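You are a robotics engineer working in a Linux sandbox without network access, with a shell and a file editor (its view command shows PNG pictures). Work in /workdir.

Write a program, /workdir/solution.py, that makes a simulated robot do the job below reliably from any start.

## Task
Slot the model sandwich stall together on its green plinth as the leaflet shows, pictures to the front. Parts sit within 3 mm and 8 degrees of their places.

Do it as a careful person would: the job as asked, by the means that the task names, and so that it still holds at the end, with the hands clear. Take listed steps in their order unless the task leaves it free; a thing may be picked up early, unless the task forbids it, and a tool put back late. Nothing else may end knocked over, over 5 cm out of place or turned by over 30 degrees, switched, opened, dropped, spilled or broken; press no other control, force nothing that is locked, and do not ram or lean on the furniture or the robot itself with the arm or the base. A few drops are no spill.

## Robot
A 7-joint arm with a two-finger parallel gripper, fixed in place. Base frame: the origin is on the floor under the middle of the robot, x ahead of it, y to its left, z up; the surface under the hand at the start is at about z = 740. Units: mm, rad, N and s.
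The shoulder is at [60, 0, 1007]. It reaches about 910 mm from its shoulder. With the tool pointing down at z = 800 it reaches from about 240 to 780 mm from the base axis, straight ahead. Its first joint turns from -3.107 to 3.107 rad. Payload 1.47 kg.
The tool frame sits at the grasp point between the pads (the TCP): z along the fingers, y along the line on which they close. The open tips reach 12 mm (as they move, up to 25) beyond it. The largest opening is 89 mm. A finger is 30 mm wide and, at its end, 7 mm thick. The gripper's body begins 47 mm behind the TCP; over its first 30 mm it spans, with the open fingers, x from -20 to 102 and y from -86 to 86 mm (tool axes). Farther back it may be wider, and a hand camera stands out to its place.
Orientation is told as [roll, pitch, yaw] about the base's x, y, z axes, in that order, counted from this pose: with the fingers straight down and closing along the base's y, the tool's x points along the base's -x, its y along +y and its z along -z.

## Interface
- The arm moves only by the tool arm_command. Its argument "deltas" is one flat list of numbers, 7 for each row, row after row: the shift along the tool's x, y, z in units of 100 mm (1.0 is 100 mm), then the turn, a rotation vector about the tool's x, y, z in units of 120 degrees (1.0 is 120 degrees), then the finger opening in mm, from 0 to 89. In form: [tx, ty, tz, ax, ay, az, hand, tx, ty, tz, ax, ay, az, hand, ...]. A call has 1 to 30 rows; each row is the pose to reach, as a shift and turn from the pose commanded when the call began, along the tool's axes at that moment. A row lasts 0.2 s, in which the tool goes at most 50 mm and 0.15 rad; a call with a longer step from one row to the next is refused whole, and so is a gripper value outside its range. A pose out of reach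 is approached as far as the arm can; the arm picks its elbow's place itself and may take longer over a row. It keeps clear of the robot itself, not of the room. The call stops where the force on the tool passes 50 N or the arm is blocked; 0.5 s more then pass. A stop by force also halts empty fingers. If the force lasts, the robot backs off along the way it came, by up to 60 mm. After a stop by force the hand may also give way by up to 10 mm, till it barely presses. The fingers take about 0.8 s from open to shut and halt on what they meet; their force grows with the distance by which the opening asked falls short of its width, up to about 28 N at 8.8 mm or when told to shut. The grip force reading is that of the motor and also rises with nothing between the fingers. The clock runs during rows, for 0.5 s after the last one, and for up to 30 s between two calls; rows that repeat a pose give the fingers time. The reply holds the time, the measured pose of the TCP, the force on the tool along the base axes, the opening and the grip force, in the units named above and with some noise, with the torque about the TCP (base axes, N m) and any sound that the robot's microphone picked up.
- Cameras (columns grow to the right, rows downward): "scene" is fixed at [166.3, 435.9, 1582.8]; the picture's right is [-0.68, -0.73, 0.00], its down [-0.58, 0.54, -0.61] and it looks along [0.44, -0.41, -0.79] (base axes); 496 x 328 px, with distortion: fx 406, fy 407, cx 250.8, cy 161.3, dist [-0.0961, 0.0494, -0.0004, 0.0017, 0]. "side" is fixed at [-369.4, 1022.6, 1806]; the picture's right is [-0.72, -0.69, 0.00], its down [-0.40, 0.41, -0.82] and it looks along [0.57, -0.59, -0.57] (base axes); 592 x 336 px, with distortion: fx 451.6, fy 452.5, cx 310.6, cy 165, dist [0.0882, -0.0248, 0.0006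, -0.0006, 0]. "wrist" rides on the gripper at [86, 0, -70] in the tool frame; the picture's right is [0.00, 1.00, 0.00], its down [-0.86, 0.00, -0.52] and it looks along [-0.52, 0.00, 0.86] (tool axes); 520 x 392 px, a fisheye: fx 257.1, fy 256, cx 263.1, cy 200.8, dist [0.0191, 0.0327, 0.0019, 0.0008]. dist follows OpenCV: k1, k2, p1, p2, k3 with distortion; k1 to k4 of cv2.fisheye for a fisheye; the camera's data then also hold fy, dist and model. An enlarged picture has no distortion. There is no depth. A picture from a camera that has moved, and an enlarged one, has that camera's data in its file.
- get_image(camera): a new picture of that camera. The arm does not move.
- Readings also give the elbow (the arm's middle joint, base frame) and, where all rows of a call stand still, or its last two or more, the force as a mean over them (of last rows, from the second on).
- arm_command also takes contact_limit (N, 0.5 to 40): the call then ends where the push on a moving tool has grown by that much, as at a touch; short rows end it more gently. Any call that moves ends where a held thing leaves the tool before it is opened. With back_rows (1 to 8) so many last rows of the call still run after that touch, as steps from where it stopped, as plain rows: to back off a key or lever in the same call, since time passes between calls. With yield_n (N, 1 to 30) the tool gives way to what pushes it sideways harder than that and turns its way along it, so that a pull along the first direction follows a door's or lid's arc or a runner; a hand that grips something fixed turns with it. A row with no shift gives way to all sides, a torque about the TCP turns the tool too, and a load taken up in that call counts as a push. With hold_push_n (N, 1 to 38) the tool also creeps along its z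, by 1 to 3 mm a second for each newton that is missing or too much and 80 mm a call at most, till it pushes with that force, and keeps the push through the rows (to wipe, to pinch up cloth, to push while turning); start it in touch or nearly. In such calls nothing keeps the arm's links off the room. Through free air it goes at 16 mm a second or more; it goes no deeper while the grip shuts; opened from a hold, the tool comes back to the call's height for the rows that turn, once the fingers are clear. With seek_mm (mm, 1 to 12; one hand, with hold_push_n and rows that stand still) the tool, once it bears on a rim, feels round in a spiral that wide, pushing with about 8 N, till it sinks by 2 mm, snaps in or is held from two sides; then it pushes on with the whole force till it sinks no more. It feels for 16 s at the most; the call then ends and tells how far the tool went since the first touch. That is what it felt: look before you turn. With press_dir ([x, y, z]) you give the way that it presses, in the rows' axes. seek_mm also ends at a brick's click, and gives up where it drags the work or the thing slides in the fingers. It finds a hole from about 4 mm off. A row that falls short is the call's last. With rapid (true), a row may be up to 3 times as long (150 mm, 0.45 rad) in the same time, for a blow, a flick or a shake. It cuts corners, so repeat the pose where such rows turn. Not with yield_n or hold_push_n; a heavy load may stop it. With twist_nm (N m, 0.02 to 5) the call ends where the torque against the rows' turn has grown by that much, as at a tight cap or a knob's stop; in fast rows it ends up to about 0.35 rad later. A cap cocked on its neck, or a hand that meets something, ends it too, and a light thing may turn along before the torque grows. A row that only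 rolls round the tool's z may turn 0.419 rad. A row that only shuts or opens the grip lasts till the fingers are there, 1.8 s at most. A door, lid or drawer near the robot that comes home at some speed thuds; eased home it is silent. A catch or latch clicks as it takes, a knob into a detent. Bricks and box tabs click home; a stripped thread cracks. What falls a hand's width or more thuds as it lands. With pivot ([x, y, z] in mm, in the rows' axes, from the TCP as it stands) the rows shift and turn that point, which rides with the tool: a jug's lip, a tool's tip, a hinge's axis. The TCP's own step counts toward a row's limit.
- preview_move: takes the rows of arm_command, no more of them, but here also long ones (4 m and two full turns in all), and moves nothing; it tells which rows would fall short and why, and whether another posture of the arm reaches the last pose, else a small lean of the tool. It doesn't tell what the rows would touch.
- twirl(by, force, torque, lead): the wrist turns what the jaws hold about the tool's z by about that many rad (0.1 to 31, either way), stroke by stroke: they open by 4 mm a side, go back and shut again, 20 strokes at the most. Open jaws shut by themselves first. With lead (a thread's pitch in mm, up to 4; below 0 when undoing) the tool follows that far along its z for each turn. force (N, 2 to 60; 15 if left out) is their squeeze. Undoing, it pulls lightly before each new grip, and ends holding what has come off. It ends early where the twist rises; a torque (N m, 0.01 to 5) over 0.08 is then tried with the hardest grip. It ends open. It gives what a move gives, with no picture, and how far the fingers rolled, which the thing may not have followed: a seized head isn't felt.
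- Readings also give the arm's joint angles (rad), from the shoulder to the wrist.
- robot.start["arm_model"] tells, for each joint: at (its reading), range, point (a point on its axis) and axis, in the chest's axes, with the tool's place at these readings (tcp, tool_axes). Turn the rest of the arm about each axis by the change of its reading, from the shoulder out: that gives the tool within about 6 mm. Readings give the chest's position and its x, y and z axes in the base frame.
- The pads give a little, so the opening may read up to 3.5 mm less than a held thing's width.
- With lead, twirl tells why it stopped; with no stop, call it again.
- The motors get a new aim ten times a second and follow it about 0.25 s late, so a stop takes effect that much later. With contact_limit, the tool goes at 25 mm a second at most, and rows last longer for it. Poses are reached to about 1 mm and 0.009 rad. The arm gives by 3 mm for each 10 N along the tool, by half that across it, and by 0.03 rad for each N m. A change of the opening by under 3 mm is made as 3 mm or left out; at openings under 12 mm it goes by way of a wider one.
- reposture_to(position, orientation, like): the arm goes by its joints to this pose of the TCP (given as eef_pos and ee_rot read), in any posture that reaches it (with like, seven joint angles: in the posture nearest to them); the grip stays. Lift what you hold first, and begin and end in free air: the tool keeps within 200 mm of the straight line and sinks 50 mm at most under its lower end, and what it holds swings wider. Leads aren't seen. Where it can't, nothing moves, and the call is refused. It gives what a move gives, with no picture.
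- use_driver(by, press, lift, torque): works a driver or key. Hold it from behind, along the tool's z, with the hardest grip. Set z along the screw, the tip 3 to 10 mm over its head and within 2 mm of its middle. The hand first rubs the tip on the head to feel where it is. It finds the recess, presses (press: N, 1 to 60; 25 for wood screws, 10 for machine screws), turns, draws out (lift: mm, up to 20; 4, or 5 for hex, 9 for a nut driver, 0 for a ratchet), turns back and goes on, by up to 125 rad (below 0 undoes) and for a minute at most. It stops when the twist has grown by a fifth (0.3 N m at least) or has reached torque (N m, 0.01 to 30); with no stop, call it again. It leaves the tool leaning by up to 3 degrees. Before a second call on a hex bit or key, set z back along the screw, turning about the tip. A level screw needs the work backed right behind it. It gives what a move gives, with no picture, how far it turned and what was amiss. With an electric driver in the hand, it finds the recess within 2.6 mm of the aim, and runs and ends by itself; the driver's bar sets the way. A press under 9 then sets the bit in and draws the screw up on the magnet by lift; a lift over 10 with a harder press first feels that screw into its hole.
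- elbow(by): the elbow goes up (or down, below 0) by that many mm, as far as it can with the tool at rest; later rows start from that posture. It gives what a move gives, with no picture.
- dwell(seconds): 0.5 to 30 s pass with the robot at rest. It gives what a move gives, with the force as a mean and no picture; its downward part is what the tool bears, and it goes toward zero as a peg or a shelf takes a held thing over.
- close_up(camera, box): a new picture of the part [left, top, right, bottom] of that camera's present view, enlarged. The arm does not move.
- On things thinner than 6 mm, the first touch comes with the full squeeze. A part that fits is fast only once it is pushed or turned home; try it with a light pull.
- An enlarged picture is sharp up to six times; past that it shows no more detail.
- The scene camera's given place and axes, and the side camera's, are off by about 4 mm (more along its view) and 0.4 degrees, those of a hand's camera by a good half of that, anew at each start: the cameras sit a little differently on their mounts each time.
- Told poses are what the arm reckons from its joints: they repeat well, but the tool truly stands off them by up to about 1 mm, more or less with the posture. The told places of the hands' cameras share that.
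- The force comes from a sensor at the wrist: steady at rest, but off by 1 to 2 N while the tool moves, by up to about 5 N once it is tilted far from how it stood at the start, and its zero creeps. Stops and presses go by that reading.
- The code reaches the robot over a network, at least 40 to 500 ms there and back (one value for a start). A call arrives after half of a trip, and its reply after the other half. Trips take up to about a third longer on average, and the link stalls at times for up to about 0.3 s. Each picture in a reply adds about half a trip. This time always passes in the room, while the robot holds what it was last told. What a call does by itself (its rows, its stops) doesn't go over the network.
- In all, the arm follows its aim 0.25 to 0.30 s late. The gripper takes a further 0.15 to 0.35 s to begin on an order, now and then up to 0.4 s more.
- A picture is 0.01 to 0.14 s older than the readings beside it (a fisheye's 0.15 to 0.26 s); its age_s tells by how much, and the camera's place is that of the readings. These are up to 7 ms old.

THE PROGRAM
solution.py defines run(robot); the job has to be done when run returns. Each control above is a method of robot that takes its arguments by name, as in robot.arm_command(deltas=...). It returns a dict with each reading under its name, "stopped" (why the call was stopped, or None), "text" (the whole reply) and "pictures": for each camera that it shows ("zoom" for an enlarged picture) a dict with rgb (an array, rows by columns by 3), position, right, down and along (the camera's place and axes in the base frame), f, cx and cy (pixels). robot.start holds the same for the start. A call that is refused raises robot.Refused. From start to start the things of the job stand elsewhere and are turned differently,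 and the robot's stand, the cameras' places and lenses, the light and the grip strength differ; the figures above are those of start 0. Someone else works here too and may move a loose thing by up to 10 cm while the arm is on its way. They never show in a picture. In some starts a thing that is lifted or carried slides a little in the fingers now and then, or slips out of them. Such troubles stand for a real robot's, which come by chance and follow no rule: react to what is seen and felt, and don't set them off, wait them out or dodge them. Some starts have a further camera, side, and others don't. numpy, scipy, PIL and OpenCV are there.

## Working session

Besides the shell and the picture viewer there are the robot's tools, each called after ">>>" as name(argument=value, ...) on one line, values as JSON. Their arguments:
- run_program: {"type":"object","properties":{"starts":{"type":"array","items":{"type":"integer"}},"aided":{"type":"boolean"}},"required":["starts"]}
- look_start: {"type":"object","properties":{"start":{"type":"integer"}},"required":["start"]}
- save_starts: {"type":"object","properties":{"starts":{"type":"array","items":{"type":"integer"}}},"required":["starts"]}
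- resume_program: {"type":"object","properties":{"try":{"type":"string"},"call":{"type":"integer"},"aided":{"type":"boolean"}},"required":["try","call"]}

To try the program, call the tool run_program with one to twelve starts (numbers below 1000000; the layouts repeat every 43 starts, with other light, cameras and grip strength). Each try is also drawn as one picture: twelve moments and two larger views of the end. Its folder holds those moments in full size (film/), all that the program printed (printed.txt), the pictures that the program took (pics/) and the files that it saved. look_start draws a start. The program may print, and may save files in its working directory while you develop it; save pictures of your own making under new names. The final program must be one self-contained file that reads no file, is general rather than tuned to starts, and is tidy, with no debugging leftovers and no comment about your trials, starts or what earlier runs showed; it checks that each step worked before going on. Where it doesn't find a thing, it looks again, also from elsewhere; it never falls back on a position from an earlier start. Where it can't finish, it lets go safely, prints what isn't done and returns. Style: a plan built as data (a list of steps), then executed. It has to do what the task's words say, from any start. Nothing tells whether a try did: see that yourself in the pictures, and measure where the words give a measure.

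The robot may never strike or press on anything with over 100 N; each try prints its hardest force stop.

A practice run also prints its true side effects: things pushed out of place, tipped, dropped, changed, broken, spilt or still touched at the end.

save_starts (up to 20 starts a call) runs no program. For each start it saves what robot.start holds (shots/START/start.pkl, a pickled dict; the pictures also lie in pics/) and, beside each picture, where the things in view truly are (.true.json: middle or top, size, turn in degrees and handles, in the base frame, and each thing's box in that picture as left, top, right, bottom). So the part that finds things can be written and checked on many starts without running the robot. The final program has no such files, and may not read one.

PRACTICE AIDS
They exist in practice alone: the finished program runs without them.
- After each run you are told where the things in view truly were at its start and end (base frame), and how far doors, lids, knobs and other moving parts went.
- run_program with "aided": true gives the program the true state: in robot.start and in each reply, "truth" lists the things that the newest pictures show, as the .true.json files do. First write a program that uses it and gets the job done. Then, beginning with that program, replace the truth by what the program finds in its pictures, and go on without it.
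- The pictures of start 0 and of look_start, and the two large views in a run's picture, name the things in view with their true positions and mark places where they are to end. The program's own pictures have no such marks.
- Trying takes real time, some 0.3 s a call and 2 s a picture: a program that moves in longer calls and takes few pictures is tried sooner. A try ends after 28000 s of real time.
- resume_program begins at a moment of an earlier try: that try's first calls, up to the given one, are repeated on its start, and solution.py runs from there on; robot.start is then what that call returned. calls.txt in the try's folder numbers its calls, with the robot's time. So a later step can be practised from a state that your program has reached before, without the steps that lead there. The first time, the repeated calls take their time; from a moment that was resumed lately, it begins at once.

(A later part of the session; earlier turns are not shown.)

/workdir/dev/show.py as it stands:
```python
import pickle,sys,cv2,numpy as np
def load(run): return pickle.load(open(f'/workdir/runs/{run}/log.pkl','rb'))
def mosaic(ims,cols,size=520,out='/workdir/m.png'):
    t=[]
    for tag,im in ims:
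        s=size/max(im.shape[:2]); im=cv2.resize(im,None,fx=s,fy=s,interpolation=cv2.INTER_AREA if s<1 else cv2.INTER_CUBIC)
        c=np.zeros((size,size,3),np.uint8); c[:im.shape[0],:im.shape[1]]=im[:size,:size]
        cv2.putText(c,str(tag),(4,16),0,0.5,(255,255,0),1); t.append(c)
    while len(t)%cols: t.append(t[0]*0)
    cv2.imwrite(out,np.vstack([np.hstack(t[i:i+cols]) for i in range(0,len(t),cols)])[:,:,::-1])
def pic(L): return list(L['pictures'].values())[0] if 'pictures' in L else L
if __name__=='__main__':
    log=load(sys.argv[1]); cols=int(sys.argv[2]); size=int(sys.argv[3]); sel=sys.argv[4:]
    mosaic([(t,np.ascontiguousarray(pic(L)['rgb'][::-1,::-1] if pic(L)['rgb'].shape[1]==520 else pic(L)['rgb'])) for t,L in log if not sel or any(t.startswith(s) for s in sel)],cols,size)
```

```bash
cd /workdir; cat src/3_vision.py src/4_arm.py
```

```text
# ---------------------------------------------------------------- vision

def told_pose(picture):
    return frame(picture["position"], picture["right"], picture["down"], picture["along"])


def pixels(lens, points):
    """Where points, given in a camera's frame, show in its picture."""
    x, y, z = np.moveaxis(points, -1, 0)
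    if lens.get("model") == "fisheye":
        r = np.hypot(x, y) + 1e-9
        w = np.arctan2(r, z)
        scale = w * np.polyval([*lens["dist"][::-1], 1], w * w) / r
    else:
        scale = 1 / np.maximum(z, 1.0)
        if lens.get("model") == "radial":
            k1, k2 = lens["dist"][:2]
            scale = scale * np.polyval([k2, k1, 1], np.minimum((x * x + y * y) * scale**2, 1))
    return np.stack([lens["f"] * scale * x + lens["cx"],
                     lens.get("fy", lens["f"]) * scale * y + lens["cy"]], -1)


class View:
    """A picture, its camera, and how the hand stood when it was taken."""

    def __init__(self, picture, camera, hand):
        self.lens, self.camera = picture, camera
        self.hand, self.hand_shape, self.known = hand, hand.shape, {hand: hand.pose}
        self.rgb = np.ascontiguousarray(picture["rgb"], np.float32)
        self.size = np.array(self.rgb.shape[1::-1])
        grain = self.rgb - cv2.GaussianBlur(self.rgb, (0, 0), 1.5)
        self.faint = 0.35 + 0.4 * np.median(abs(grain))

    def where(self, thing):
        return thing.pose_given(self.known)

    def shape_of(self, thing):
        return self.hand_shape if thing is self.hand else thing.shape

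    @property
    def eye(self):
        return self.where(self.camera)[:3, 3]

    def project(self, points):
        return pixels(self.lens, apply(inv(self.where(self.camera)), points))

    def inside(self, spots, border):
        return ((spots > border) & (spots < self.size - 1 - border)).all(-1)

    def hidden(self, points, things):
        """Which of the points lie behind one of the things."""
        result = np.zeros(len(points), bool)
        for thing in things if len(points) else ():
            back = inv(self.where(thing))
            grow = 1.0 if thing is self.hand else -0.15
            result |= self.shape_of(thing).hides(apply(back, self.eye), apply(back, points), grow)
        return result

    def marks(self, thing, things, most):
        """The visible marks of a thing: their points, directions and dark sides."""
        where = self.where(thing)
        marks = self.shape_of(thing).marks(apply(inv(where), self.eye))
        points = apply(where, marks[:, :3])
        ways, darks = marks[:, 3:6] @ where[:3, :3].T, marks[:, 6:9] @ where[:3, :3].T
        spots = self.project(points)
        stride = norm(self.project(points + ways) - spots, axis=1)
        keep = self.inside(spots, 4) & (stride * marks[:, 9] > 3.5)
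        if thing is not self.hand:
            keep[keep] = ~self.hidden(points[keep], things)
        weight = keep * stride * np.clip(15 / marks[:, 9], 1, 1 if thing.shape.profile else 4)
        count = np.floor(np.cumsum(weight) / max(5.0, weight.sum() / most))
        keep &= np.diff(count, prepend=0) > 0
        return points[keep], ways[keep], darks[keep]

    def edges_across(self, points, ways, darks, span):
        """For each mark, the picture's edges within span pixels across it.

        Returns their offsets and strengths, and how the mark's own offset grows as it moves.
        """
        spots = self.project(points)
        tangent = unit(self.project(points + 0.1 * ways) - spots)
        normal = tangent[:, ::-1] * (1, -1)
        growth = np.stack([((self.project(points + 0.1 * axis) - spots) * normal).sum(1) / 0.1
                           for axis in np.eye(3)], 1)
        steps = np.arange(-span - 3, span + 3.1, 0.5)
        grid = (spots[:, None, None] + steps[:, None] * normal[:, None, None]
                + np.arange(-2, 3)[:, None, None] * 1.2 * tangent[:, None, None])
        flat = grid.reshape(len(spots), -1, 2).astype(np.float32)
        colours = cv2.remap(self.rgb, flat, None, cv2.INTER_LINEAR, None, cv2.BORDER_REPLICATE)
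        profile = colours.reshape(*grid.shape[:3], 3).mean(1)
        slope = 2 * gaussian_filter1d(profile, 2.2, axis=1, order=1, mode="nearest")
        grey = slope.mean(2)
        steep = np.sqrt(grey**2 + 4 * slope.var(2))
        wrong_way = grey * (growth * darks).sum(1)[:, None] > 0
        left, mid, right = steep[:, :-2], steep[:, 1:-1], steep[:, 2:]
        peak = (mid > left) & (mid >= right) & ~wrong_way[:, 1:-1] & (mid > self.faint)
        offsets = steps[1:-1] + 0.25 * (right - left) / np.maximum(2 * mid - left - right, 1e-6)
        strengths = peak * mid**2 / (mid**2 + (3 * self.faint)**2) * (1 + 0.1 * np.log1p(mid))
        best = np.argsort(-strengths, axis=1)[:, :max(3, int(span / 3))]
        return (np.take_along_axis(offsets, best, 1), np.take_along_axis(strengths, best, 1),
                growth)


def pivot_of(thing):
    return np.zeros(3) if thing.shape is None else thing.shape.centre


def gather(views, shown, free, things, span):
    """The edges near all visible marks, and how the marks move with the free things."""
    found = []
    for view, thing in itertools.product(views, shown):
        points, ways, darks = view.marks(thing, things, 400 // len(views) ** 0.5)
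        if not len(points):
            continue
        growth = view.edges_across(points, ways, darks, 1)[2]
        columns = []
        for mover, spread in free.items():
            where = view.where(mover)
            sign = int(thing.rides_on(mover)) - int(view.camera.rides_on(mover))
            lever = np.radians(np.cross(points - apply(where, pivot_of(mover)), growth))
            columns.append(sign * np.c_[growth @ where[:3, :3], lever @ where[:3, :3]] * spread)
        found.append((view, points, ways, darks, np.hstack(columns)))
    if not found:
        return None
    motion = np.vstack([f[4] for f in found])
    span = span or int(np.clip(2.7 * np.percentile(norm(motion, axis=1), 90), 6, 110))
    edges = [view.edges_across(points, ways, darks, span) for view, points, ways, darks, _ in found]
    return np.vstack([e[0] for e in edges]), np.vstack([e[1] for e in edges]), motion, span


def matches(offsets, strengths, shifts, blur):
    """For marks shifted so, the weight of the best edge for each, and that edge's offset."""
    weights = strengths / (1 + ((offsets - shifts[..., None]) / blur) ** 2) ** 2
    best = weights.argmax(-1)
    return weights.max(-1), offsets[np.arange(len(offsets)), best]


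def climb(offsets, strengths, motion, guesses, moved, blurs):
    """Improves each guess, a move in units of the spreads; returns the best of them."""
    worth = min(1.0, 60 / len(motion))
    for blur in blurs:
        weights, goals = matches(offsets, strengths, guesses @ motion.T, blur)
        pull = (weights * 4 * worth / blur**2)[..., None] * motion
        stiffness = pull.transpose(0, 2, 1) @ motion + np.eye(len(moved))
        guesses = np.linalg.solve(stiffness, ((goals[:, None] @ pull)[:, 0] - moved)[..., None])[..., 0]
    weights = matches(offsets, strengths, guesses @ motion.T, 2.0)[0]
    return guesses[np.argmax(worth * weights.sum(1) - 0.5 * ((guesses + moved) ** 2).sum(1))]


def likely_moves(offsets, strengths, motion, span):
    """The most promising of many random moves, and the blur that they are good to."""
    blur = max(2.0, span / 12)
    shifts = np.arange(-span, span + 1.0)
    table = matches(offsets, strengths, np.repeat(shifts[:, None], len(motion), 1), 1.5 * blur)[0]
    table[[0, -1]] = 0
    random = np.random.default_rng(0)
    guesses = random.normal(size=(4000, motion.shape[1])) * random.uniform(0.2, 1.3, (4000, 1))
    for scatter in (0.25, 0.1, 0.0):
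        rows = np.clip(np.rint(guesses @ motion.T) + span, 0, 2 * span).astype(int)
        score = (table[rows, np.arange(len(motion))].sum(1) * min(1.0, 60 / len(motion))
                 - 0.5 * (guesses**2).sum(1))
        best = guesses[np.argsort(-score)[:40]]
        if not scatter:
            return np.vstack([best[:20], np.zeros(motion.shape[1])]), blur
        guesses = np.repeat(best, 50, 0)
        guesses[1::2] += scatter * random.normal(size=guesses[1::2].shape)
        guesses = np.unique(guesses, axis=0)


def fit(views, shown, free, things):
    """Moves the free things till the edges of the shown ones match the pictures.

    free tells for each thing how far it may be off, along and about its own axes.
    Returns the share of the visible marks that then lie on an edge.
    """
    moved = np.zeros(6 * len(free))
    for span in (None, 7, 4, 4):
        gathered = gather(views, shown, free, things, span)
        if gathered is None or len(gathered[0]) < 12:
            return 0.0
        offsets, strengths, motion, reach = gathered
        if span is None:
            guesses, blur = likely_moves(offsets, strengths, motion, reach)
            blurs = np.geomspace(1.5 * blur, 1.5, 8)
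        else:
            guesses, blurs = np.zeros((1, len(moved))), np.geomspace(span / 2.5, 1.0, 5)
        step = climb(offsets, strengths, motion, guesses, moved, blurs)
        moved += step
        for (thing, spread), part in zip(free.items(), step.reshape(-1, 6)):
            pivot, change = pivot_of(thing), part * spread
            thing.local = thing.local @ pose(pivot + change[:3], change[3:]) @ pose(-pivot)
    return float(np.mean(matches(offsets, strengths, motion @ step, 2.0)[0] > 0.3))


def edge_maps(view, slack):
    """For eight directions, how well an edge runs so within slack pixels of each place."""
    smooth = cv2.GaussianBlur(view.rgb, (0, 0), 0.9)
    dx, dy = (cv2.Sobel(smooth, cv2.CV_32F, *order) / 8 for order in ((1, 0), (0, 1)))
    tensor = ((dx + 1j * dy) ** 2).mean(2)
    strength = abs(tensor) / (abs(tensor) + (3 * view.faint) ** 2)
    maps = [strength * np.exp(3 * (np.cos(np.angle(-tensor) - k * np.pi / 4) - 1)) for k in range(8)]
    maps = [cv2.GaussianBlur(maximum_filter(m, 2 * slack + 1), (0, 0), 0.7 * slack) for m in maps]
    return np.array(maps) - 0.6 * cv2.GaussianBlur(np.mean(maps, 0), (0, 0), 3 * slack)


def tints(view):
    """The logarithms of red and of blue over green."""
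    logs = np.log(cv2.GaussianBlur(view.rgb, (0, 0), 1.5) + 4)
    return logs[..., ::2] - logs[..., 1:2]


def search(view, thing, rests, places, most=6):
    """The likeliest poses of a thing that lies in one of the rests at one of the places."""
    camera = view.where(view.camera)
    spots = view.project(places)
    places = places[view.inside(spots, 3)]
    if not len(places):
        return []
    scale = view.lens["f"] / np.median(norm(places - view.eye, axis=1))
    maps = edge_maps(view, max(1, round(scale * max(2.0, thing.shape.radius / 25))))
    colour, spot = COLOURS[thing.name]
    alike = np.exp(-((tints(view) - colour) ** 2).sum(2) / (2 * (0.15 + 0.2 * norm(colour)) ** 2))

    def lookup(points):
        found = np.rint(pixels(view.lens, points)).astype(int)
        return np.clip(found, 0, view.size - 1).T[::-1]

    seen = apply(inv(camera), places)
    size = int(scale * thing.shape.radius) | 1
    promise = maximum_filter(alike, size) * cv2.blur(maps.max(0), (2 * size, 2 * size))
    promise = promise[tuple(lookup(seen))]
    keep = promise > 0.3 * np.percentile(promise, 99.5)
    places, seen = places[keep], seen[keep].astype(np.float32)
    cells = np.unique(np.floor(places[:, :2] / 140), axis=0, return_inverse=True)[1].ravel()
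    found = []
    for cell, rest in itertools.product(np.unique(cells), rests):
        here = np.flatnonzero(cells == cell)
        middle = places[here].mean(0)
        eye = apply(inv(rest), view.eye - middle)
        marks = thing.shape.marks(eye)
        marks = marks[::max(1, len(marks) // 110)]
        marks = marks[~thing.shape.hides(eye, marks[:, :3], -0.15)]
        points = apply(rest, marks[:, :3])
        ways = (view.project(middle + points + marks[:, 3:6] @ rest[:3, :3].T)
                - view.project(middle + points))
        bins = np.rint(np.arctan2(ways[:, 1], ways[:, 0]) * 8 / np.pi).astype(int) % 8
        rows, columns = lookup(seen[here, None] + (points @ camera[:3, :3]).astype(np.float32))
        tint = alike[tuple(lookup(seen[here] + apply(rest, spot) @ camera[:3, :3]))]
        score = maps[bins[:, None], rows, columns].mean(0) * (0.3 + tint)
        found += [(score[k], pose(places[here[k]]) @ rest) for k in np.argsort(-score)[:2]]
    best = []
    for _, where in sorted(found, key=lambda item: -item[0]):
        middle = apply(where, thing.shape.centre)
        if all(norm(middle - apply(other, thing.shape.centre)) > 12
               or angle_between(where[:3, 2], other[:3, 2]) > 35 for other in best):
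            best.append(where)
        if len(best) == most:
            break
    return best


def lying(shape, tilts, step):
    """The shape tilted so and turned all round, resting on z = 0 with its centre over the origin."""
    result = []
    for tilt in tilts:
        x, y, _ = apply(rx(tilt), shape.centre)
        rest = at(-x, -y, -apply(rx(tilt), shape.skin)[:, 2].min()) @ rx(tilt)
        turns = [0] if shape.profile and tilt % 180 == 0 else range(0, 360, step)
        result += [rz(turn) @ rest for turn in turns]
    return result


def grid(centre, reach, step):
    steps = np.arange(-reach, reach + 0.1, step)
    return centre + corners(steps, steps, (0,))


# ---------------------------------------------------------------- the arm

DOWN = ry(180)


class Chain:
    """The arm's joints, as its model tells them."""

    def __init__(self, start):
        model = start["arm_model"]
        chest = frame(start["chest position"], *start["chest axes"])
        self.zero = np.array(model["at"])
        self.points = apply(chest, model["point"])
        self.axes = unit(np.array(model["axis"]) @ chest[:3, :3].T)
        self.tool = chest @ frame(model["tcp"], *model["tool_axes"])
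        self.low, self.high = (np.array(model["range"]) + (0.15, -0.15)).T
        self.low[[3, 5]] = 0.6, 0.25

    def forward(self, joints):
        """The tool's pose, and a point on each joint's axis with that axis."""
        where, points, axes = np.eye(4), [], []
        for point, axis, angle in zip(self.points, self.axes, np.degrees(joints - self.zero)):
            points.append(apply(where, point))
            axes.append(where[:3, :3] @ axis)
            joint = pose(turn=axis * angle)
            joint[:3, 3] = point - joint[:3, :3] @ point
            where = where @ joint
        return where @ self.tool, np.array(points), np.array(axes)

    def solve(self, goal, like=None):
        """Joint angles for a tool pose, or None; like the given ones, or with the elbow up."""
        heading = np.arctan2(*(goal[1::-1, 3] - self.points[0, 1::-1]))
        level = swing(goal[:3, 2], -UP) @ goal
        roll = (heading - np.arctan2(level[1, 0], level[0, 0]) + np.pi) % (2 * np.pi) - np.pi
        joints = np.array([heading, 0.4, 0, 1.5, 0, 1.2, roll]) if like is None else like
        low, high = np.minimum(self.low, joints - 0.1), np.maximum(self.high, joints + 0.1)
        if like is None:
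            low, high = self.low, self.high
        for _ in range(30):
            joints = np.clip(joints, low, high)
            tool, points, axes = self.forward(joints)
            miss = np.r_[goal[:3, 3] - tool[:3, 3], 300 * np.radians(turn_of(goal @ inv(tool)))]
            if norm(miss) < 0.2:
                return joints
            slopes = np.vstack([np.cross(axes, tool[:3, 3] - points).T, 300 * axes.T])
            slopes[:, 2] = 0
            step = np.linalg.solve(slopes.T @ slopes + 30 * np.eye(7), slopes.T @ miss)
            joints = joints + step * min(1.0, 0.5 / abs(step).max())
        return None


class Arm:
    """Moves the hand, and keeps the thing that stands for it where the hand is."""

    def __init__(self, robot):
        self.robot, self.chain = robot, Chain(robot.start)
        self.hand = Thing("hand")
        self.trim = np.eye(4)
        self.read(robot.start)
        self.opening = min(89.0, self.gap)
        self.lenses = robot.start["pictures"]
        self.cameras = {name: Thing(name, local=told_pose(lens))
                        for name, lens in self.lenses.items()}
        self.mount = inv(self.chain.tool) @ self.cameras["wrist"].local
        self.cameras["wrist"] = Thing("wrist", local=self.mount, parent=self.hand)

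    @property
    def pose(self):
        return self.hand.local

    def read(self, reply):
        self.told = pose(reply["eef_pos"])
        self.told[:3, :3] = Rotation.from_euler("xyz", reply["ee_rot"]).as_matrix() @ DOWN[:3, :3]
        self.hand.local = self.told @ self.trim
        self.gap = float(reply["finger_gap"])
        self.hand.shape = hand_shape(round(2 * self.gap) / 2)
        self.joints = np.array(reply["joint angles"], float)
        self.force = np.array(reply["ft_force"], float)
        self.stopped = reply["stopped"]

    def follow(self, path, rest=2, **options):
        """Runs through the poses and rests at the last; tells whether nothing stopped that."""
        path = list(path) + [path[-1]] * rest
        while path:
            back, deltas = inv(self.pose), []
            while path and len(deltas) < 7 * 30 and norm(turn_of(back @ path[0])) < 165:
                step = back @ path.pop(0)
                deltas += [*step[:3, 3] / 100, *turn_of(step) / 120, self.opening]
            self.read(self.robot.arm_command(deltas=[float(d) for d in deltas], **options))
            if self.stopped:
                return False
        return True

    def line(self, goal, step=12.0, **options):
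        """Goes straight to a pose, by that many mm a row."""
        distance, angle = apart(self.pose, goal)
        count = int(np.ceil(max(distance / step, angle / 5, 1)))
        return self.follow([between(self.pose, goal, (k + 1) / count) for k in range(count)],
                           **options)

    def shift(self, by, **options):
        return self.line(pose(by) @ self.pose, **options)

    def fingers(self, opening):
        self.opening = float(np.clip(opening, 0, 89))
        self.follow([self.pose], rest=3)

    def look(self, points, camera="wrist"):
        """An enlarged picture that takes in the points."""
        lens = self.lenses[camera]
        spots = pixels(lens, apply(inv(self.cameras[camera].pose), points))
        size = np.array(lens["rgb"].shape[1::-1])
        low, high = np.clip(spots.min(0), 0, size), np.clip(spots.max(0), 0, size)
        half = np.minimum(max(*(high - low) / 2, size[0] / 12), size / 2)
        middle = np.clip((low + high) / 2, half, size - half)
        box = [int(round(v)) for v in (*(middle - half), *(middle + half))]
        picture = self.robot.close_up(camera=camera, box=box)["pictures"]["zoom"]
        if camera == "wrist":
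            self.hand.local = told_pose(picture) @ inv(self.mount)
            self.trim = inv(self.told) @ self.hand.local
        return View(picture, self.cameras[camera], self.hand)


class Room:
    """Tells how much room the hand and its load have among things that stand still."""

    def __init__(self, things):
        self.obstacles = [(thing.shape, thing.pose) for thing in things]

    def around(self, shape, where, enough):
        least = enough
        for other, place in self.obstacles:
            there = inv(place) @ where
            if shape.distance(apply(inv(there), [other.centre]))[0] - other.radius < least:
                least = min(least, other.distance(apply(there, shape.skin)).min(),
                            shape.distance(apply(inv(there), other.skin)).min())
                if least < -1:
                    break
        return least

    def left(self, where, gap, load=None, enough=40.0):
        """The least distance to a thing, with the hand at this pose and opening."""
        least = self.around(hand_shape(round(gap)), where, enough)
        if load is not None and least > -1:
            least = self.around(load.shape, where @ load.local, least)
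        return least


def ladder(chain, where, like):
    """Heights and joint angles on the way up from a pose, drawn in as far as reach needs."""
    inward, draw, rungs = -unit(where[:3, 3] * (1, 1, 0)), 0, []
    for rise in (15, 30, 55, 80, 110, 150, 200, 260):
        for draw in range(draw, 200, 10):
            joints = chain.solve(pose(UP * rise + draw * inward) @ where, like)
            if joints is not None:
                rungs.append((where[2, 3] + rise, joints))
                break
    return rungs


def rows_through(chain, stops, room, gap, load, margin):
    """Rows along straight lines in joint space, shorter near things, or None if too near."""
    ends = [chain.forward(joints)[0] for joints in (stops[0], stops[-1])]
    tight = [min(4.0, room.left(end, gap, load)) - 1.0 for end in ends]
    rows = [ends[0]]
    for a, b in zip(stops, stops[1:]):
        share = 0.0
        pace = max(np.multiply(apart(chain.forward(a)[0], chain.forward(b)[0]), (1.2, 6)).max(),
                   300 * abs(b - a).max(), 1e-6)
        free = room.left(rows[-1], gap, load)
        while share < 1:
            share = min(1.0, share + np.clip(1.1 * free, 7, 40) / pace)
            rows.append(chain.forward(a + share * (b - a))[0])
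            free = room.left(rows[-1], gap, load)
            near = (t + margin / 70 * apart(rows[-1], end)[0] for t, end in zip(tight, ends))
            if free < min(margin, *near):
                return None
    return rows[1:]


def route(arm, goal, room, gap, load):
    """Rows that take the hand to the goal over whatever is in the way, or None."""
    joints = arm.chain.solve(goal)
    if joints is None:
        return None
    up, down = ladder(arm.chain, arm.pose, arm.joints), ladder(arm.chain, goal, joints)[::-1]
    heights = [0] + sorted(height for height, _ in up + down)
    for margin, top in itertools.product((16, 7), heights):
        stops = [arm.joints, *(rung for height, rung in up + down if height <= top), joints]
        rows = rows_through(arm.chain, stops, room, gap, load, margin)
        if rows:
            return evened([arm.pose, *rows[:-1], goal])
    return None


def evened(path):
    """The path after its first pose, with no step too long for a row."""
    rows = []
    for a, b in zip(path, path[1:]):
        count = int(np.ceil(max(*np.divide(apart(a, b), (45, 8)), 1)))
        rows += [between(a, b, (k + 1) / count) for k in range(count)]
    return rows
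```

```bash
cd /workdir; cat src/5_plan.py src/6_job.py
```

```text
# ---------------------------------------------------------------- the plan

@dataclass(frozen=True)
class Step:
    """One picture of the leaflet."""
    part: str
    onto: tuple         # the things that take it
    place: tuple        # where it ends, in the plinth's frame
    turns: tuple        # the ways it may face
    depth: float        # how far it slides in
    aside: tuple        # where it waits for a look at both halves of the joint
    holds: tuple        # where the pads may take it: (x, z, width), the best first
    play: tuple = (1.5, 0.3)    # how far off along its x and y it still goes in


ANY = tuple(range(0, 360, 15))
PLAN = [
    Step("back wall", ("plinth",), (-40, 45, 0), (0,), 10, (0, -9, 8),
         ((0, 60, 3), (15, 60, 3), (-15, 60, 3))),
    Step("left wall", ("plinth",), (-86.5, 21.5, 0), (-90, 90), 10, (-13, -4, 8), ((0, 63, 3),)),
    Step("right wall", ("plinth",), (6.5, 21.5, 0), (90, -90), 10, (13, -4, 8), ((0, 63, 3),)),
    Step("dotted panel", ("plinth",), (-40, -2, 0), (0,), 10, (0, -10, 8),
         ((0, 24, 3), (0, 28, 3), (0, 32, 3))),
    Step("counter", ("dotted panel",), (-40, -2, 32), (0,), 6, (0, -24, 8), ((0, 5, 24),)),
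    Step("roof", ("left wall", "right wall"), (-40, 17.5, 74), (0,), 6, (0, -45, 14),
         ((0, 13, 13), (0, 14.3, 13)), (0.6, 1.5)),
    Step("sign", ("roof",), (-40, 17.5, 87.5), (0,), 10, (0, -10, 8), ((0, 20, 3),)),
    Step("dark tree", ("plinth",), (66, 28, 0), (0,), 10, (0, -9, 8), ((0, 44, 3), (0, 52, 3))),
    Step("pale tree", ("dark tree",), (66, 28, 0), (90, -90), 72, (0, -14, 6),
         ((20.5, 50, 3), (-20.5, 50, 3)), (0.5, 0.8)),
    Step("table", ("plinth",), (58, -31, 0), ANY, 10, (0, -26, 10),
         ((0, 23, 34), (0, 1.5, 22)), (1.0, 1.0)),
    Step("parasol", ("table",), (58, -31, 15), ANY, 12, (0, -12, 8), ((0, 56, 46),), (1.5, 1.5)),
    Step("chalkboard", ("plinth",), (-78, -42, 0), (0,), 10, (0, -9, 8),
         ((0, 30, 3), (-4, 39, 3))),
]

# The height on each thing at which it takes another part.
MOUTHS = {"plinth": 0, "dotted panel": 38, "left wall": 80, "right wall": 80, "roof": 13.5,
          "dark tree": 50, "table": 27}


# ---------------------------------------------------------------- the job

def spread(*sigmas):
    return np.array(sigmas, float)


def surround(thing, margin):
    """Points that take in a thing with a margin round it."""
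    points = apply(thing.pose, np.vstack(thing.shape.solids))
    return (points[:, None] + margin * np.vstack([np.eye(3), -np.eye(3)])).reshape(-1, 3)


def viewpoint(point, yaw, lean, distance):
    """The hand's pose from which its camera sees the point from that side, clear of the fingers."""
    ahead = np.array([86, 0, -70]) + distance * np.array([-0.26, 0, 0.966])
    return pose(point) @ rz(yaw) @ ry(-lean) @ DOWN @ pose(-ahead)


@dataclass
class Grip:
    """Where the hand is in the frame of the part that it holds, and how wide that is."""
    hand: np.ndarray
    width: float
    cost: float

    @property
    def opening(self):
        return self.width + (10 if self.width < 20 else 12)


def grips_for(step):
    """The ways to hold a part, the plainest first."""
    round_part = bool(SHAPES[step.part].profile)
    tilts = range(0, 181, 10) if round_part else range(-50, 51, 5)
    grips = []
    for (rank, (x, z, width)), tilt, flip in itertools.product(enumerate(step.holds), tilts, (0, 180)):
        for inset in (8, 5.5) if round_part else (8,):
            hand = at(x, 0, z) @ ry(tilt) @ rz(flip) @ DOWN @ at(0, 0, inset - tip_of(width))
            grips.append(Grip(hand, width, abs(tilt) + 12 * rank + 4 * (8 - inset)))
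    return sorted(grips, key=lambda grip: grip.cost)


class Job:
    def __init__(self, robot):
        self.arm = Arm(robot)
        self.hand, self.wrist = self.arm.hand, self.arm.cameras["wrist"]
        self.things = {name: Thing(name, shape) for name, shape in SHAPES.items()}
        self.board, self.plinth = self.things["board"], self.things["plinth"]
        self.fixtures = [Thing("surroundings", SURROUNDINGS, np.eye(4), self.board)]
        self.places = {"plinth": np.eye(4)}
        self.held = None

    # ------------------------------------------------------------ moving about

    def present(self):
        return [thing for thing in self.things.values() if thing.local is not None]

    def room(self, without=None):
        standing = [t for t in self.present() if t is not self.held and t is not without]
        return Room(self.fixtures * (self.board.local is not None) + standing)

    def travel(self, goal, opening=None):
        """Takes the hand to the goal; tells whether there was a way."""
        arm = self.arm
        rows = route(arm, goal, self.room(), max(arm.gap, opening or 0), self.held)
        if rows is None:
            return False
        if opening is not None:
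            arm.opening = opening
        for _ in range(2):
            if not arm.follow(rows):
                raise Trouble(f"the arm was stopped on its way ({arm.stopped})")
            distance, angle = apart(arm.pose, goal)
            if distance < 3 and angle < 1.5:
                return True
            rows = route(arm, goal, self.room(), arm.gap, self.held) or [arm.pose]
        raise Trouble("the arm fell short of its goal")

    def go_and_see(self, point, distance, yaws=(180, -90, 90), lean=0, opening=None):
        """Takes the camera to where it sees the point, from the first side that it can."""
        room, turn = self.room(), self.arm.pose[:3, 0]
        for (far, tilt), yaw in itertools.product(((0, 0), (60, 0), (0, 15), (60, 30)), yaws):
            goal = viewpoint(point, yaw, lean + tilt, distance + far)
            if room.left(goal, opening or self.arm.gap, self.held) > 12 and self.travel(goal, opening):
                return yaw
        raise Trouble("there is no place to look from")

    # ------------------------------------------------------------ seeing

    def fit(self, views, shown, free):
        return fit(views, shown, free, [self.hand, *self.present()])

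    def survey(self):
        """Finds the plinth and the board, and learns how the hand's camera sits."""
        arm, plinth = self.arm, self.plinth
        scene = View(arm.lenses["scene"], arm.cameras["scene"], self.hand)
        ahead = np.array([550, 0, BENCH + 16])
        guesses = search(scene, plinth, lying(plinth.shape, [0], 8), grid(ahead, 400, 6), 2)
        for point in [g[:3, 3] for g in guesses] + [ahead + (0, y, 0) for y in (0, 300, -300)]:
            self.go_and_see(point, 300, (-90, 90), opening=30)
            view = arm.look(grid(point, 170, 170))
            places = grid(np.r_[point[:2], BENCH + 16], 170, 5)
            for plinth.local in search(view, plinth, lying(plinth.shape, [0], 5), places, 3):
                self.fit([view], [plinth], {plinth: spread(6, 6, 12, 0, 0, 3)})
                if self.fit([view], [plinth], {plinth: spread(2, 2, 2, 0.5, 0.5, 1)}) > 0.75:
                    return self.calibrate()
            plinth.local = None
        raise Trouble("the plinth was not found")

    def calibrate(self):
        arm, plinth, board = self.arm, self.plinth, self.board
        fingers = arm.look(apply(arm.pose, corners((15,), (-32, 32), (-10, 32))))
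        self.fit([fingers], [self.hand], {self.wrist: spread(2, 2, 2, 0.1, 0.1, 0.1)})
        plinth.local = upright(plinth.local)
        board.put(plinth.pose @ inv(at(*HOLDERS["plinth"])))
        for name, place in HOLDERS.items():
            if name != "plinth":
                self.things[name].put(at(*place), None)
                self.things[name].parent = board
        views = []
        for yaw in (-90, 180, 90):
            self.go_and_see(plinth.pose[:3, 3], 230, (yaw,))
            views.append(arm.look(surround(plinth, 12)))
            self.fit(views[-1:], [plinth], {plinth: spread(3, 3, 3, 0, 0, 1)})
            self.fit(views + [fingers], [plinth, self.hand],
                     {plinth: spread(2, 2, 2, 0, 0, 0.5), self.wrist: spread(1, 1, 1, 0.3, 0.3, 0.3)})
        board.put(plinth.pose @ inv(at(*HOLDERS["plinth"])))
        return views

    # ------------------------------------------------------------ choosing a grip

    def goal_of(self, step, turn):
        """Where the part is to end, given how the things that take it stand."""
        ideal, actual = [], []
        for name in step.onto:
            mouth = [(x, 0, MOUTHS[name]) for x in (-10, 10)]
            ideal += list(apply(self.places[name], mouth))
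            actual += list(apply(inv(self.plinth.pose) @ self.things[name].pose, mouth))
        ideal, actual = (np.array(points)[:, :2] @ (1, 1j) for points in (ideal, actual))
        yaw = np.angle(((actual - actual.mean()) * np.conj(ideal - ideal.mean())).sum())
        middle = actual.mean() + (complex(*step.place[:2]) - ideal.mean()) * np.exp(1j * yaw)
        local = at(middle.real, middle.imag, step.place[2]) @ rz(np.degrees(yaw) + turn)
        return upright(self.plinth.pose @ local)

    def suits(self, room, where, grip, lift, margin):
        """Whether the open hand has room at this pose and can go up from it."""
        return (where[2, 2] < -0.3
                and room.left(where, grip.opening, enough=margin + 1) > margin
                and room.left(pose(UP * lift / 2) @ where, grip.opening, enough=margin + 1) > margin
                and all(self.arm.chain.solve(pose(UP * z) @ where) is not None for z in (lift, 0)))

    def choose(self, step, part, goals, lift):
        """A grip on the part as it lies with which it can be put at one of the goals."""
        room, own = self.room(without=part), Room([Thing("", part.shape, np.eye(4))])
        rolls = sorted(ANY, key=lambda a: abs((part.pose @ rz(a))[2, 1])) if part.shape.profile else [0]
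        for margin, grip in itertools.product((5.0, 2.0), grips_for(step)):
            if own.left(grip.hand, grip.opening, enough=3) < 1.5:
                continue
            ends = (goal @ grip.hand for goal in goals)
            starts = (part.pose @ rz(roll) for roll in rolls)
            start = next((s for s in starts if self.suits(room, s @ grip.hand, grip, rise_for(part, s @ grip.hand), margin)), None)
            if start is not None and any(self.suits(room, end, grip, lift, margin) for end in ends):
                part.put(start)
                return grip
        return None

    # ------------------------------------------------------------ taking

    def pick(self, part, grip):
        arm = self.arm
        hover = part.pose @ grip.hand @ at(0, 0, -40)
        if not any(self.travel(goal, grip.opening) for goal in
                   (hover, pose(UP * rise_for(part, part.pose @ grip.hand)) @ part.pose @ grip.hand)):
            raise Trouble(f"there is no way to the {part.name}")
        view = arm.look(surround(part, 8))
        quality = self.fit([view], [part], {part: spread(1, 1, 0.4, 1, 0.3, 0.5)})
        if quality < 0.5:
            raise Trouble(f"the {part.name} is not where it was")
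        goal = part.pose @ grip.hand
        if not arm.line(between(goal, arm.pose, 0.12), contact_limit=5) or not arm.line(goal, contact_limit=5):
            raise Trouble(f"the fingers met something on their way to the {part.name}")
        arm.fingers(0)
        if abs(arm.gap - grip.width + 1) > 2.4:
            raise Trouble(f"the fingers did not close on the {part.name}")
        part.put(part.pose, self.hand)
        part.local = pinched(part, grip)
        self.held = part
        arm.shift(UP * 20, step=4)

    # ------------------------------------------------------------ fitting

    def seat(self, step, part, grip):
        arm, room = self.arm, self.room()
        onto = [self.things[name] for name in step.onto]
        for margin, turn in itertools.product((5.0, 2.0, 0.5), step.turns):
            goal = self.goal_of(step, turn)
            wait = pose(self.plinth.pose[:3, :3] @ step.aside + UP * step.depth) @ goal
            if (self.suits(room, goal @ inv(part.local), grip, step.depth + 8, margin)
                    and self.travel(wait @ inv(part.local))):
                break
        else:
            raise Trouble(f"there is no way to the {part.name}'s place")
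        self.sight(step, part, onto, turn)
        self.feel_in(step, part, turn)
        self.places[part.name] = at(*step.place) @ rz(turn)
        self.release(part, grip, self.plinth.pose @ self.places[part.name], self.plinth)

    def sight(self, step, part, onto, turn):
        """Measures the held part and what takes it in one picture."""
        arm, plinth = self.arm, self.plinth
        mouth = self.goal_of(step, turn) @ at(0, 0, step.depth)
        points = np.vstack([surround(part, 6), apply(mouth, part.shape.skin)])
        view = arm.look(points)
        self.fit([view], [plinth], {plinth: spread(1.5, 1.5, 0.5, 0, 0, 0.7)})
        for thing in onto:
            if thing is not plinth:
                self.fit([view], [thing], {thing: spread(0.6, 0.6, 0.2, 0.7, 0.3, 0.4)})
        self.fit([view], [part], {part: spread(0.7, 0.4, 0.7, 0.3, 0.7, 0.3)})

    def feel_in(self, step, part, turn):
        """Lowers the part at the likeliest spot, again and again, till it slides home."""
        arm, goal = self.arm, self.goal_of(step, turn)
        lead = part.shape.skin[:, 2].min() if step.depth < 20 else 36
        spots = corners(np.arange(-3, 3.01, 0.1), np.arange(-3, 3.01, 0.1), (0,))[:, :2]
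        chance = 1 / (1 + ((spots / (0.6, 0.4)) ** 2).sum(1)) ** 2.5
        height = step.depth + 2.5

        def offset():
            return apply(inv(goal) @ part.pose, (0, 0, lead)) - (0, 0, lead)

        def window(spot):
            return 1 / (1 + (((spots - spot) / step.play) ** 6).sum(-1))

        for _ in range(14):
            trials = spots[np.argsort(-chance)[:200]]
            best = trials[np.argmax(window(trials[:, None]) @ chance)]
            for _ in range(4):
                wanted = goal @ at(*best, height) @ inv(part.local)
                if apart(arm.pose, wanted)[1] < 0.35:
                    arm.shift(goal[:3, :3] @ (np.r_[best, height] - offset()), step=4)
                else:
                    arm.line(wanted, step=4)
                if window(offset()[:2]) @ chance > 0.7 * window(best) @ chance:
                    break
            arm.shift(-UP * (offset()[2] + 3), step=2.5, contact_limit=4, rest=0)
            if offset()[2] < 2:
                return
            chance *= 1 - 0.9 * window(offset()[:2])
            height = offset()[2] + 2.5
            arm.shift(UP * 2.5, rest=0)
        raise Trouble(f"the {part.name} does not go in")

    def release(self, part, grip, where, parent):
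        arm = self.arm
        arm.fingers(grip.opening)
        self.held = None
        part.put(where, parent)
        room = self.room()
        ways = [-arm.pose[:3, 2], UP]
        way = max(ways, key=lambda w: min(room.left(pose(w * d) @ arm.pose, arm.gap) for d in (10, 20, 35)))
        arm.shift(way * 35, step=7)

    def do(self, step):
        part = self.things[step.part]
        grip = self.choose(step, part, [self.goal_of(step, turn) for turn in step.turns], step.depth + 8)
        if grip is None:
            raise Trouble(f"there is no way to hold the {part.name}")
        self.pick(part, grip)
        self.seat(step, part, grip)


BENCH = 740.0


def rise_for(part, hand):
    """How far the hand must rise from this pose for its fingers to be over the part."""
    top = apply(part.pose, part.shape.skin)[:, 2].max()
    return max(18.0, top + 6 - apply(hand, corners((-15, 15), (0,), (25,)))[:, 2].min())


def upright(where):
    result = swing(where[:3, 2], UP) @ where
    result[:3, 3] = where[:3, 3]
    return result


def pinched(part, grip):
    """The held part's pose in the hand once the pads have centred and squared it."""
    local = part.local
    point = apply(grip.hand, (0, 0, tip_of(grip.width) - 8))
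    spot = apply(local, point) * (1, 0, 1)
    across = local[:3, :3] @ grip.hand[:3, 1]
    if part.shape.profile:
        squared = swing(local[:3, 2], local[:3, 2] * (1, 0, 1)) @ local
    else:
        squared = swing(across, np.array([0, 1.0, 0])) @ local
    return pose(spot - apply(squared, point)) @ squared


def run(robot):
    job = Job(robot)
    job.survey()
    for step in PLAN:
        job.do(step)
        print("fitted:", step.part)
```

```bash
cd /workdir; cat dev/wrap.py dev/lib.py dev/rv.py dev/sim.py tru.py
```

```text
# ======== development wrapper (never in the final file)
import pickle as _pk, time as _tm, traceback as _tb
np.set_printoptions(precision=2, suppress=True, linewidth=200)
_LOG = []; _S = {'n': 0, 't': 0}
def _six(T): return np.r_[T[:3, 3], turn_of(T)]
def _p(*a):
    with open('trace.txt', 'a') as f: print(f"[{_S['n']} {_S['t']:.0f}]", *a, file=f)
def _snap(things, view): return {t.name: view.where(t).copy() for t in things if t.local is not None}
_fit0 = fit
def fit(views, shown, free, things):
    before = {t: t.local.copy() for t in free}
    pre = [(_snap(things + [v.camera], v)) for v in views]
    q = _fit0(views, shown, free, things)
    k = len(_LOG)
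    _LOG.append(dict(views=[v.idx for v in views], shown=[t.name for t in shown], free={t.name: s for t, s in free.items()},
                     pre=pre, post=[_snap(things + [v.camera], v) for v in views], q=q, call=_S['n']))
    _p(f"  fit#{k} v{[v.idx for v in views]} q={q:.2f}", *[f"{t.name}:{_six(inv(pose(pivot_of(t))) @ inv(before[t]) @ t.local @ pose(pivot_of(t)))}" for t in free])
    return q
_VIEWS = []
_vi = View.__init__
def _vinit(self, picture, camera, hand):
    _vi(self, picture, camera, hand); self.idx = len(_VIEWS)
    _VIEWS.append(dict(lens=dict(picture), camera=camera.name, campose=camera.pose.copy(), hand=hand.pose.copy(), gap=_S.get('gap', 89)))
View.__init__ = _vinit
class _Robot:
    def __init__(s, r): s.r = r; s.start = r.start; s.Refused = r.Refused
    def __getattr__(s, name):
        f = getattr(s.r, name)
        def call(**k):
            _S['n'] += 1; L = f(**k)
            if 'time' in L: _S['t'] = L['time']
            if 'truth' in L and L['truth']: _S['truth'] = L['truth']
            if 'eef_pos' in L:
                _S['gap'] = L['finger_gap']; d = k.get('deltas', [0] * 7)
                _p(name[:7], len(d) // 7, {a: b for a, b in k.items() if a != 'deltas'} or '', np.array(L['eef_pos']), np.degrees(L['ee_rot']).round(1), 'F', np.array(L['ft_force']), 'g', L['finger_gap'], L['grip_force'], 'j3', round(L['joint angles'][2], 1), L['stopped'] or '',
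                   ' | '.join(l for l in L['text'].split('\n') if not l.startswith(('time', 'eef', 'ee_', 'ft_', 'moment', 'finger_', 'grip_', 'joint', 'elbow', 'chest', 'mean'))))
            return L
        return call
def _trace(cls, name, show):
    f = getattr(cls, name)
    def g(self, *a, **k):
        _p('>>', name, *[getattr(x, 'part', getattr(x, 'name', '')) for x in a][:1]); t0 = _tm.process_time()
        r = f(self, *a, **k)
        if show: _p('<<', name, show(self, r, *a), f'cpu {_tm.process_time() - t0:.1f}')
        return r
    setattr(cls, name, g)
_trace(Job, 'calibrate', lambda s, r: (_six(inv(s.arm.mount) @ s.wrist.local), _six(s.plinth.pose)))
_trace(Job, 'choose', lambda s, r, *a: r and (_six(r.hand @ DOWN), r.width))
for _n in ('pick', 'seat', 'release'): _trace(Job, _n, None)
_ji = Job.__init__
def _jinit(self, robot): _ji(self, robot); _S['job'] = self
Job.__init__ = _jinit
_fi = Job.feel_in
def _feel(self, step, part, turn, *a):
    goal = self.goal_of(step, turn); rd = self.arm.read
    lead = part.shape.skin[:, 2].min() if step.depth < 20 else 36
    def read(L): rd(L); _p('    off', _six(at(0, 0, -lead) @ inv(goal) @ part.pose @ at(0, 0, lead)))
    self.arm.read = read
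    try: return _fi(self, step, part, turn, *a)
    finally: del self.arm.read
Job.feel_in = _feel
_run0 = run
def run(robot):
    try: _run0(_Robot(robot))
    except BaseException: print(_tb.format_exc()[-900:]); _p(_tb.format_exc())
    finally:
        _pk.dump(dict(fits=_LOG, views=_VIEWS), open('log.pkl', 'wb')); print('calls', _S['n'], 'time', _S['t'], 'pics', len(_VIEWS), 'cpu', round(_tm.process_time()))
import sys,glob,pickle,time
sys.path.insert(0,'/workdir/dev'); sys.path.insert(0,'/workdir')
for _f in sorted(glob.glob('/workdir/src/[0-9]*.py')): exec(compile(open(_f).read(),_f,'exec'))
from show import load,pic,mosaic
from tru import truth
np.set_printoptions(precision=2,suppress=True,linewidth=170)
def overlay(view,shown,things,scale=1):
    im=cv2.resize(view.rgb.astype(np.uint8),None,fx=scale,fy=scale,interpolation=cv2.INTER_CUBIC)
    for t in shown:
        p,w,d=view.marks(t,things,400)
        if not len(p): continue
        o,s,g=view.edges_across(p,w,d,4); wt=matches(o,s,np.zeros(len(p)),2.0)[0]
        for u,k in zip(view.project(p),wt):
            cv2.circle(im,tuple(np.rint(((u+.5)*scale-.5)*16).astype(int)),18,(0,255,255) if k>.3 else (255,0,255),-1,cv2.LINE_AA,4)
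    return im
def six(T): return np.r_[T[:3,3],turn_of(T)]
# python3 dev/rv.py RUN cols size fit#...   overlays of logged fits
from lib import *
import os
def getlog(run):
    d=[x for x in sorted(glob.glob('/workdir/runs/*')) if os.path.basename(x).startswith(run)][0]; return pickle.load(open(d+'/log.pkl','rb'))
def rebuild(L,k,when='post',vi=-1):
    f=L['fits'][k]; v=L['views'][f['views'][vi]]; P=f[when][vi]
    hand=Thing('hand',hand_shape(round(v['gap']*2)/2),v['hand']); cam=Thing(v['camera'],None,P[v['camera']])
    T={n:Thing(n,SHAPES[n],p.copy()) for n,p in P.items() if n in SHAPES}; T['hand']=hand
    return View(v['lens'],cam,hand),T,f
if __name__=='__main__':
    L=getlog(sys.argv[1]); ims=[]
    for a in sys.argv[4:]:
        if a[0]=='v': ims.append((a,np.ascontiguousarray(L['views'][int(a[1:])]['lens']['rgb'][::-1,::-1] if L['views'][int(a[1:])]['camera']=='wrist' else L['views'][int(a[1:])]['lens']['rgb']))); continue
        k,_,vi=a.lstrip('p').partition('.'); v,T,f=rebuild(L,int(k),'pre' if a[0]=='p' else 'post',int(vi or -1))
        im=overlay(v,[T[n] for n in f['shown']],list(T.values()))
        ims.append((f"{a} {f['shown'][0]} {f['q']:.2f}",np.ascontiguousarray(im[::-1,::-1] if v.camera.name=='wrist' else im)))
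    mosaic(ims,int(sys.argv[2]),int(sys.argv[3]))
# kinematic dry run: no pictures, fits are skipped
from lib import *
import copy
class Fake:
    class Refused(Exception): pass
    def __init__(s,n):
        s.start=pickle.load(open(f'/workdir/shots/{n}/start.pkl','rb')); s.ch=Chain(s.start); s.T=s.ch.tool.copy(); s.g=89; s.q=np.array(s.start['joint angles']); s.rows=0; s.calls=0; s.width=0
    def arm_command(s,deltas,**k):
        d=np.array(deltas).reshape(-1,7); assert len(d)<=30; s.rows+=len(d); s.calls+=1
        P=[s.T]+[s.T@pose(r[:3]*100,r[3:6]*120) for r in d]
        for a,b in zip(P,P[1:]): x,y=apart(a,b); assert x<50 and y<8.59,(x,y)
        s.T=P[-1]; s.g=max(d[-1,6],s.width if d[-1,6]<s.width else 0); q=s.ch.solve(s.T)
        if q is None: print('   (no ik)',six(s.T@DOWN))
        else: s.q=q
        return {'eef_pos':s.T[:3,3],'ee_rot':Rotation.from_matrix((s.T@DOWN)[:3,:3]).as_euler('xyz'),'finger_gap':s.g,'joint angles':s.q,'ft_force':[0,0,0],'stopped':None,'grip_force':0}
def setup(n):
    r=Fake(n); j=Job(r); tr={t['name']:t for t in truth(n)}; c=tr['model chalkboard']['centre']
    j.board.put(at(c[0]+80,c[1]+145,756)@rz(-90))
    for k,p in HOLDERS.items(): j.things[k].put(j.board.pose@at(*p),None if k=='plinth' else j.board)
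    j.fit=lambda *a,**k:1.0; j.arm.look=lambda *a,**k:None
    return r,j
if __name__=='__main__':
  for n in map(int,sys.argv[1:]):
    r,j=setup(n); print('== start',n,j.board.pose[:2,3]); pk=j.pick
    def pick(part,grip):
        r.width=grip.width; print(part.name,'grip',six(grip.hand@DOWN).round(0),'pick',six(part.pose@grip.hand@DOWN).round(0),end=' '); pk(part,grip)
    j.pick=pick; rl=j.release
    def release(*a): print('place',six(r.T@DOWN).round(0),'room',round(j.room().left(r.T,a[1].opening),1),end=' '); rl(*a)
    j.release=release
    for st in PLAN:
        t0=time.time(); r0=r.rows
        try: j.do(st)
        except Trouble as e: print('TROUBLE',e); break
        print('rows',r.rows-r0,'cpu',round(time.time()-t0,1))
import json,glob,sys
def truth(s):
    out={}
    for f in glob.glob(f'/workdir/shots/{s}/pics/*.true.json'):
        for t in json.load(open(f))['things']:
            out[(t['name'],tuple(t.get('centre',[])))]=t
    return [out[k] for k in sorted(out)]
if __name__=='__main__':
    for s in map(int,sys.argv[1:]):
        print('--',s)
        for t in truth(s):
            print('  ',t['name'],t.get('centre'),t.get('size'),t.get('yaw'),t.get('tilt'),t.get('foot_top_z'),{k:v for k,v in t.items() if k not in('name','centre','size','yaw','tilt','foot_top_z','box','corners','own_corners')})
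```

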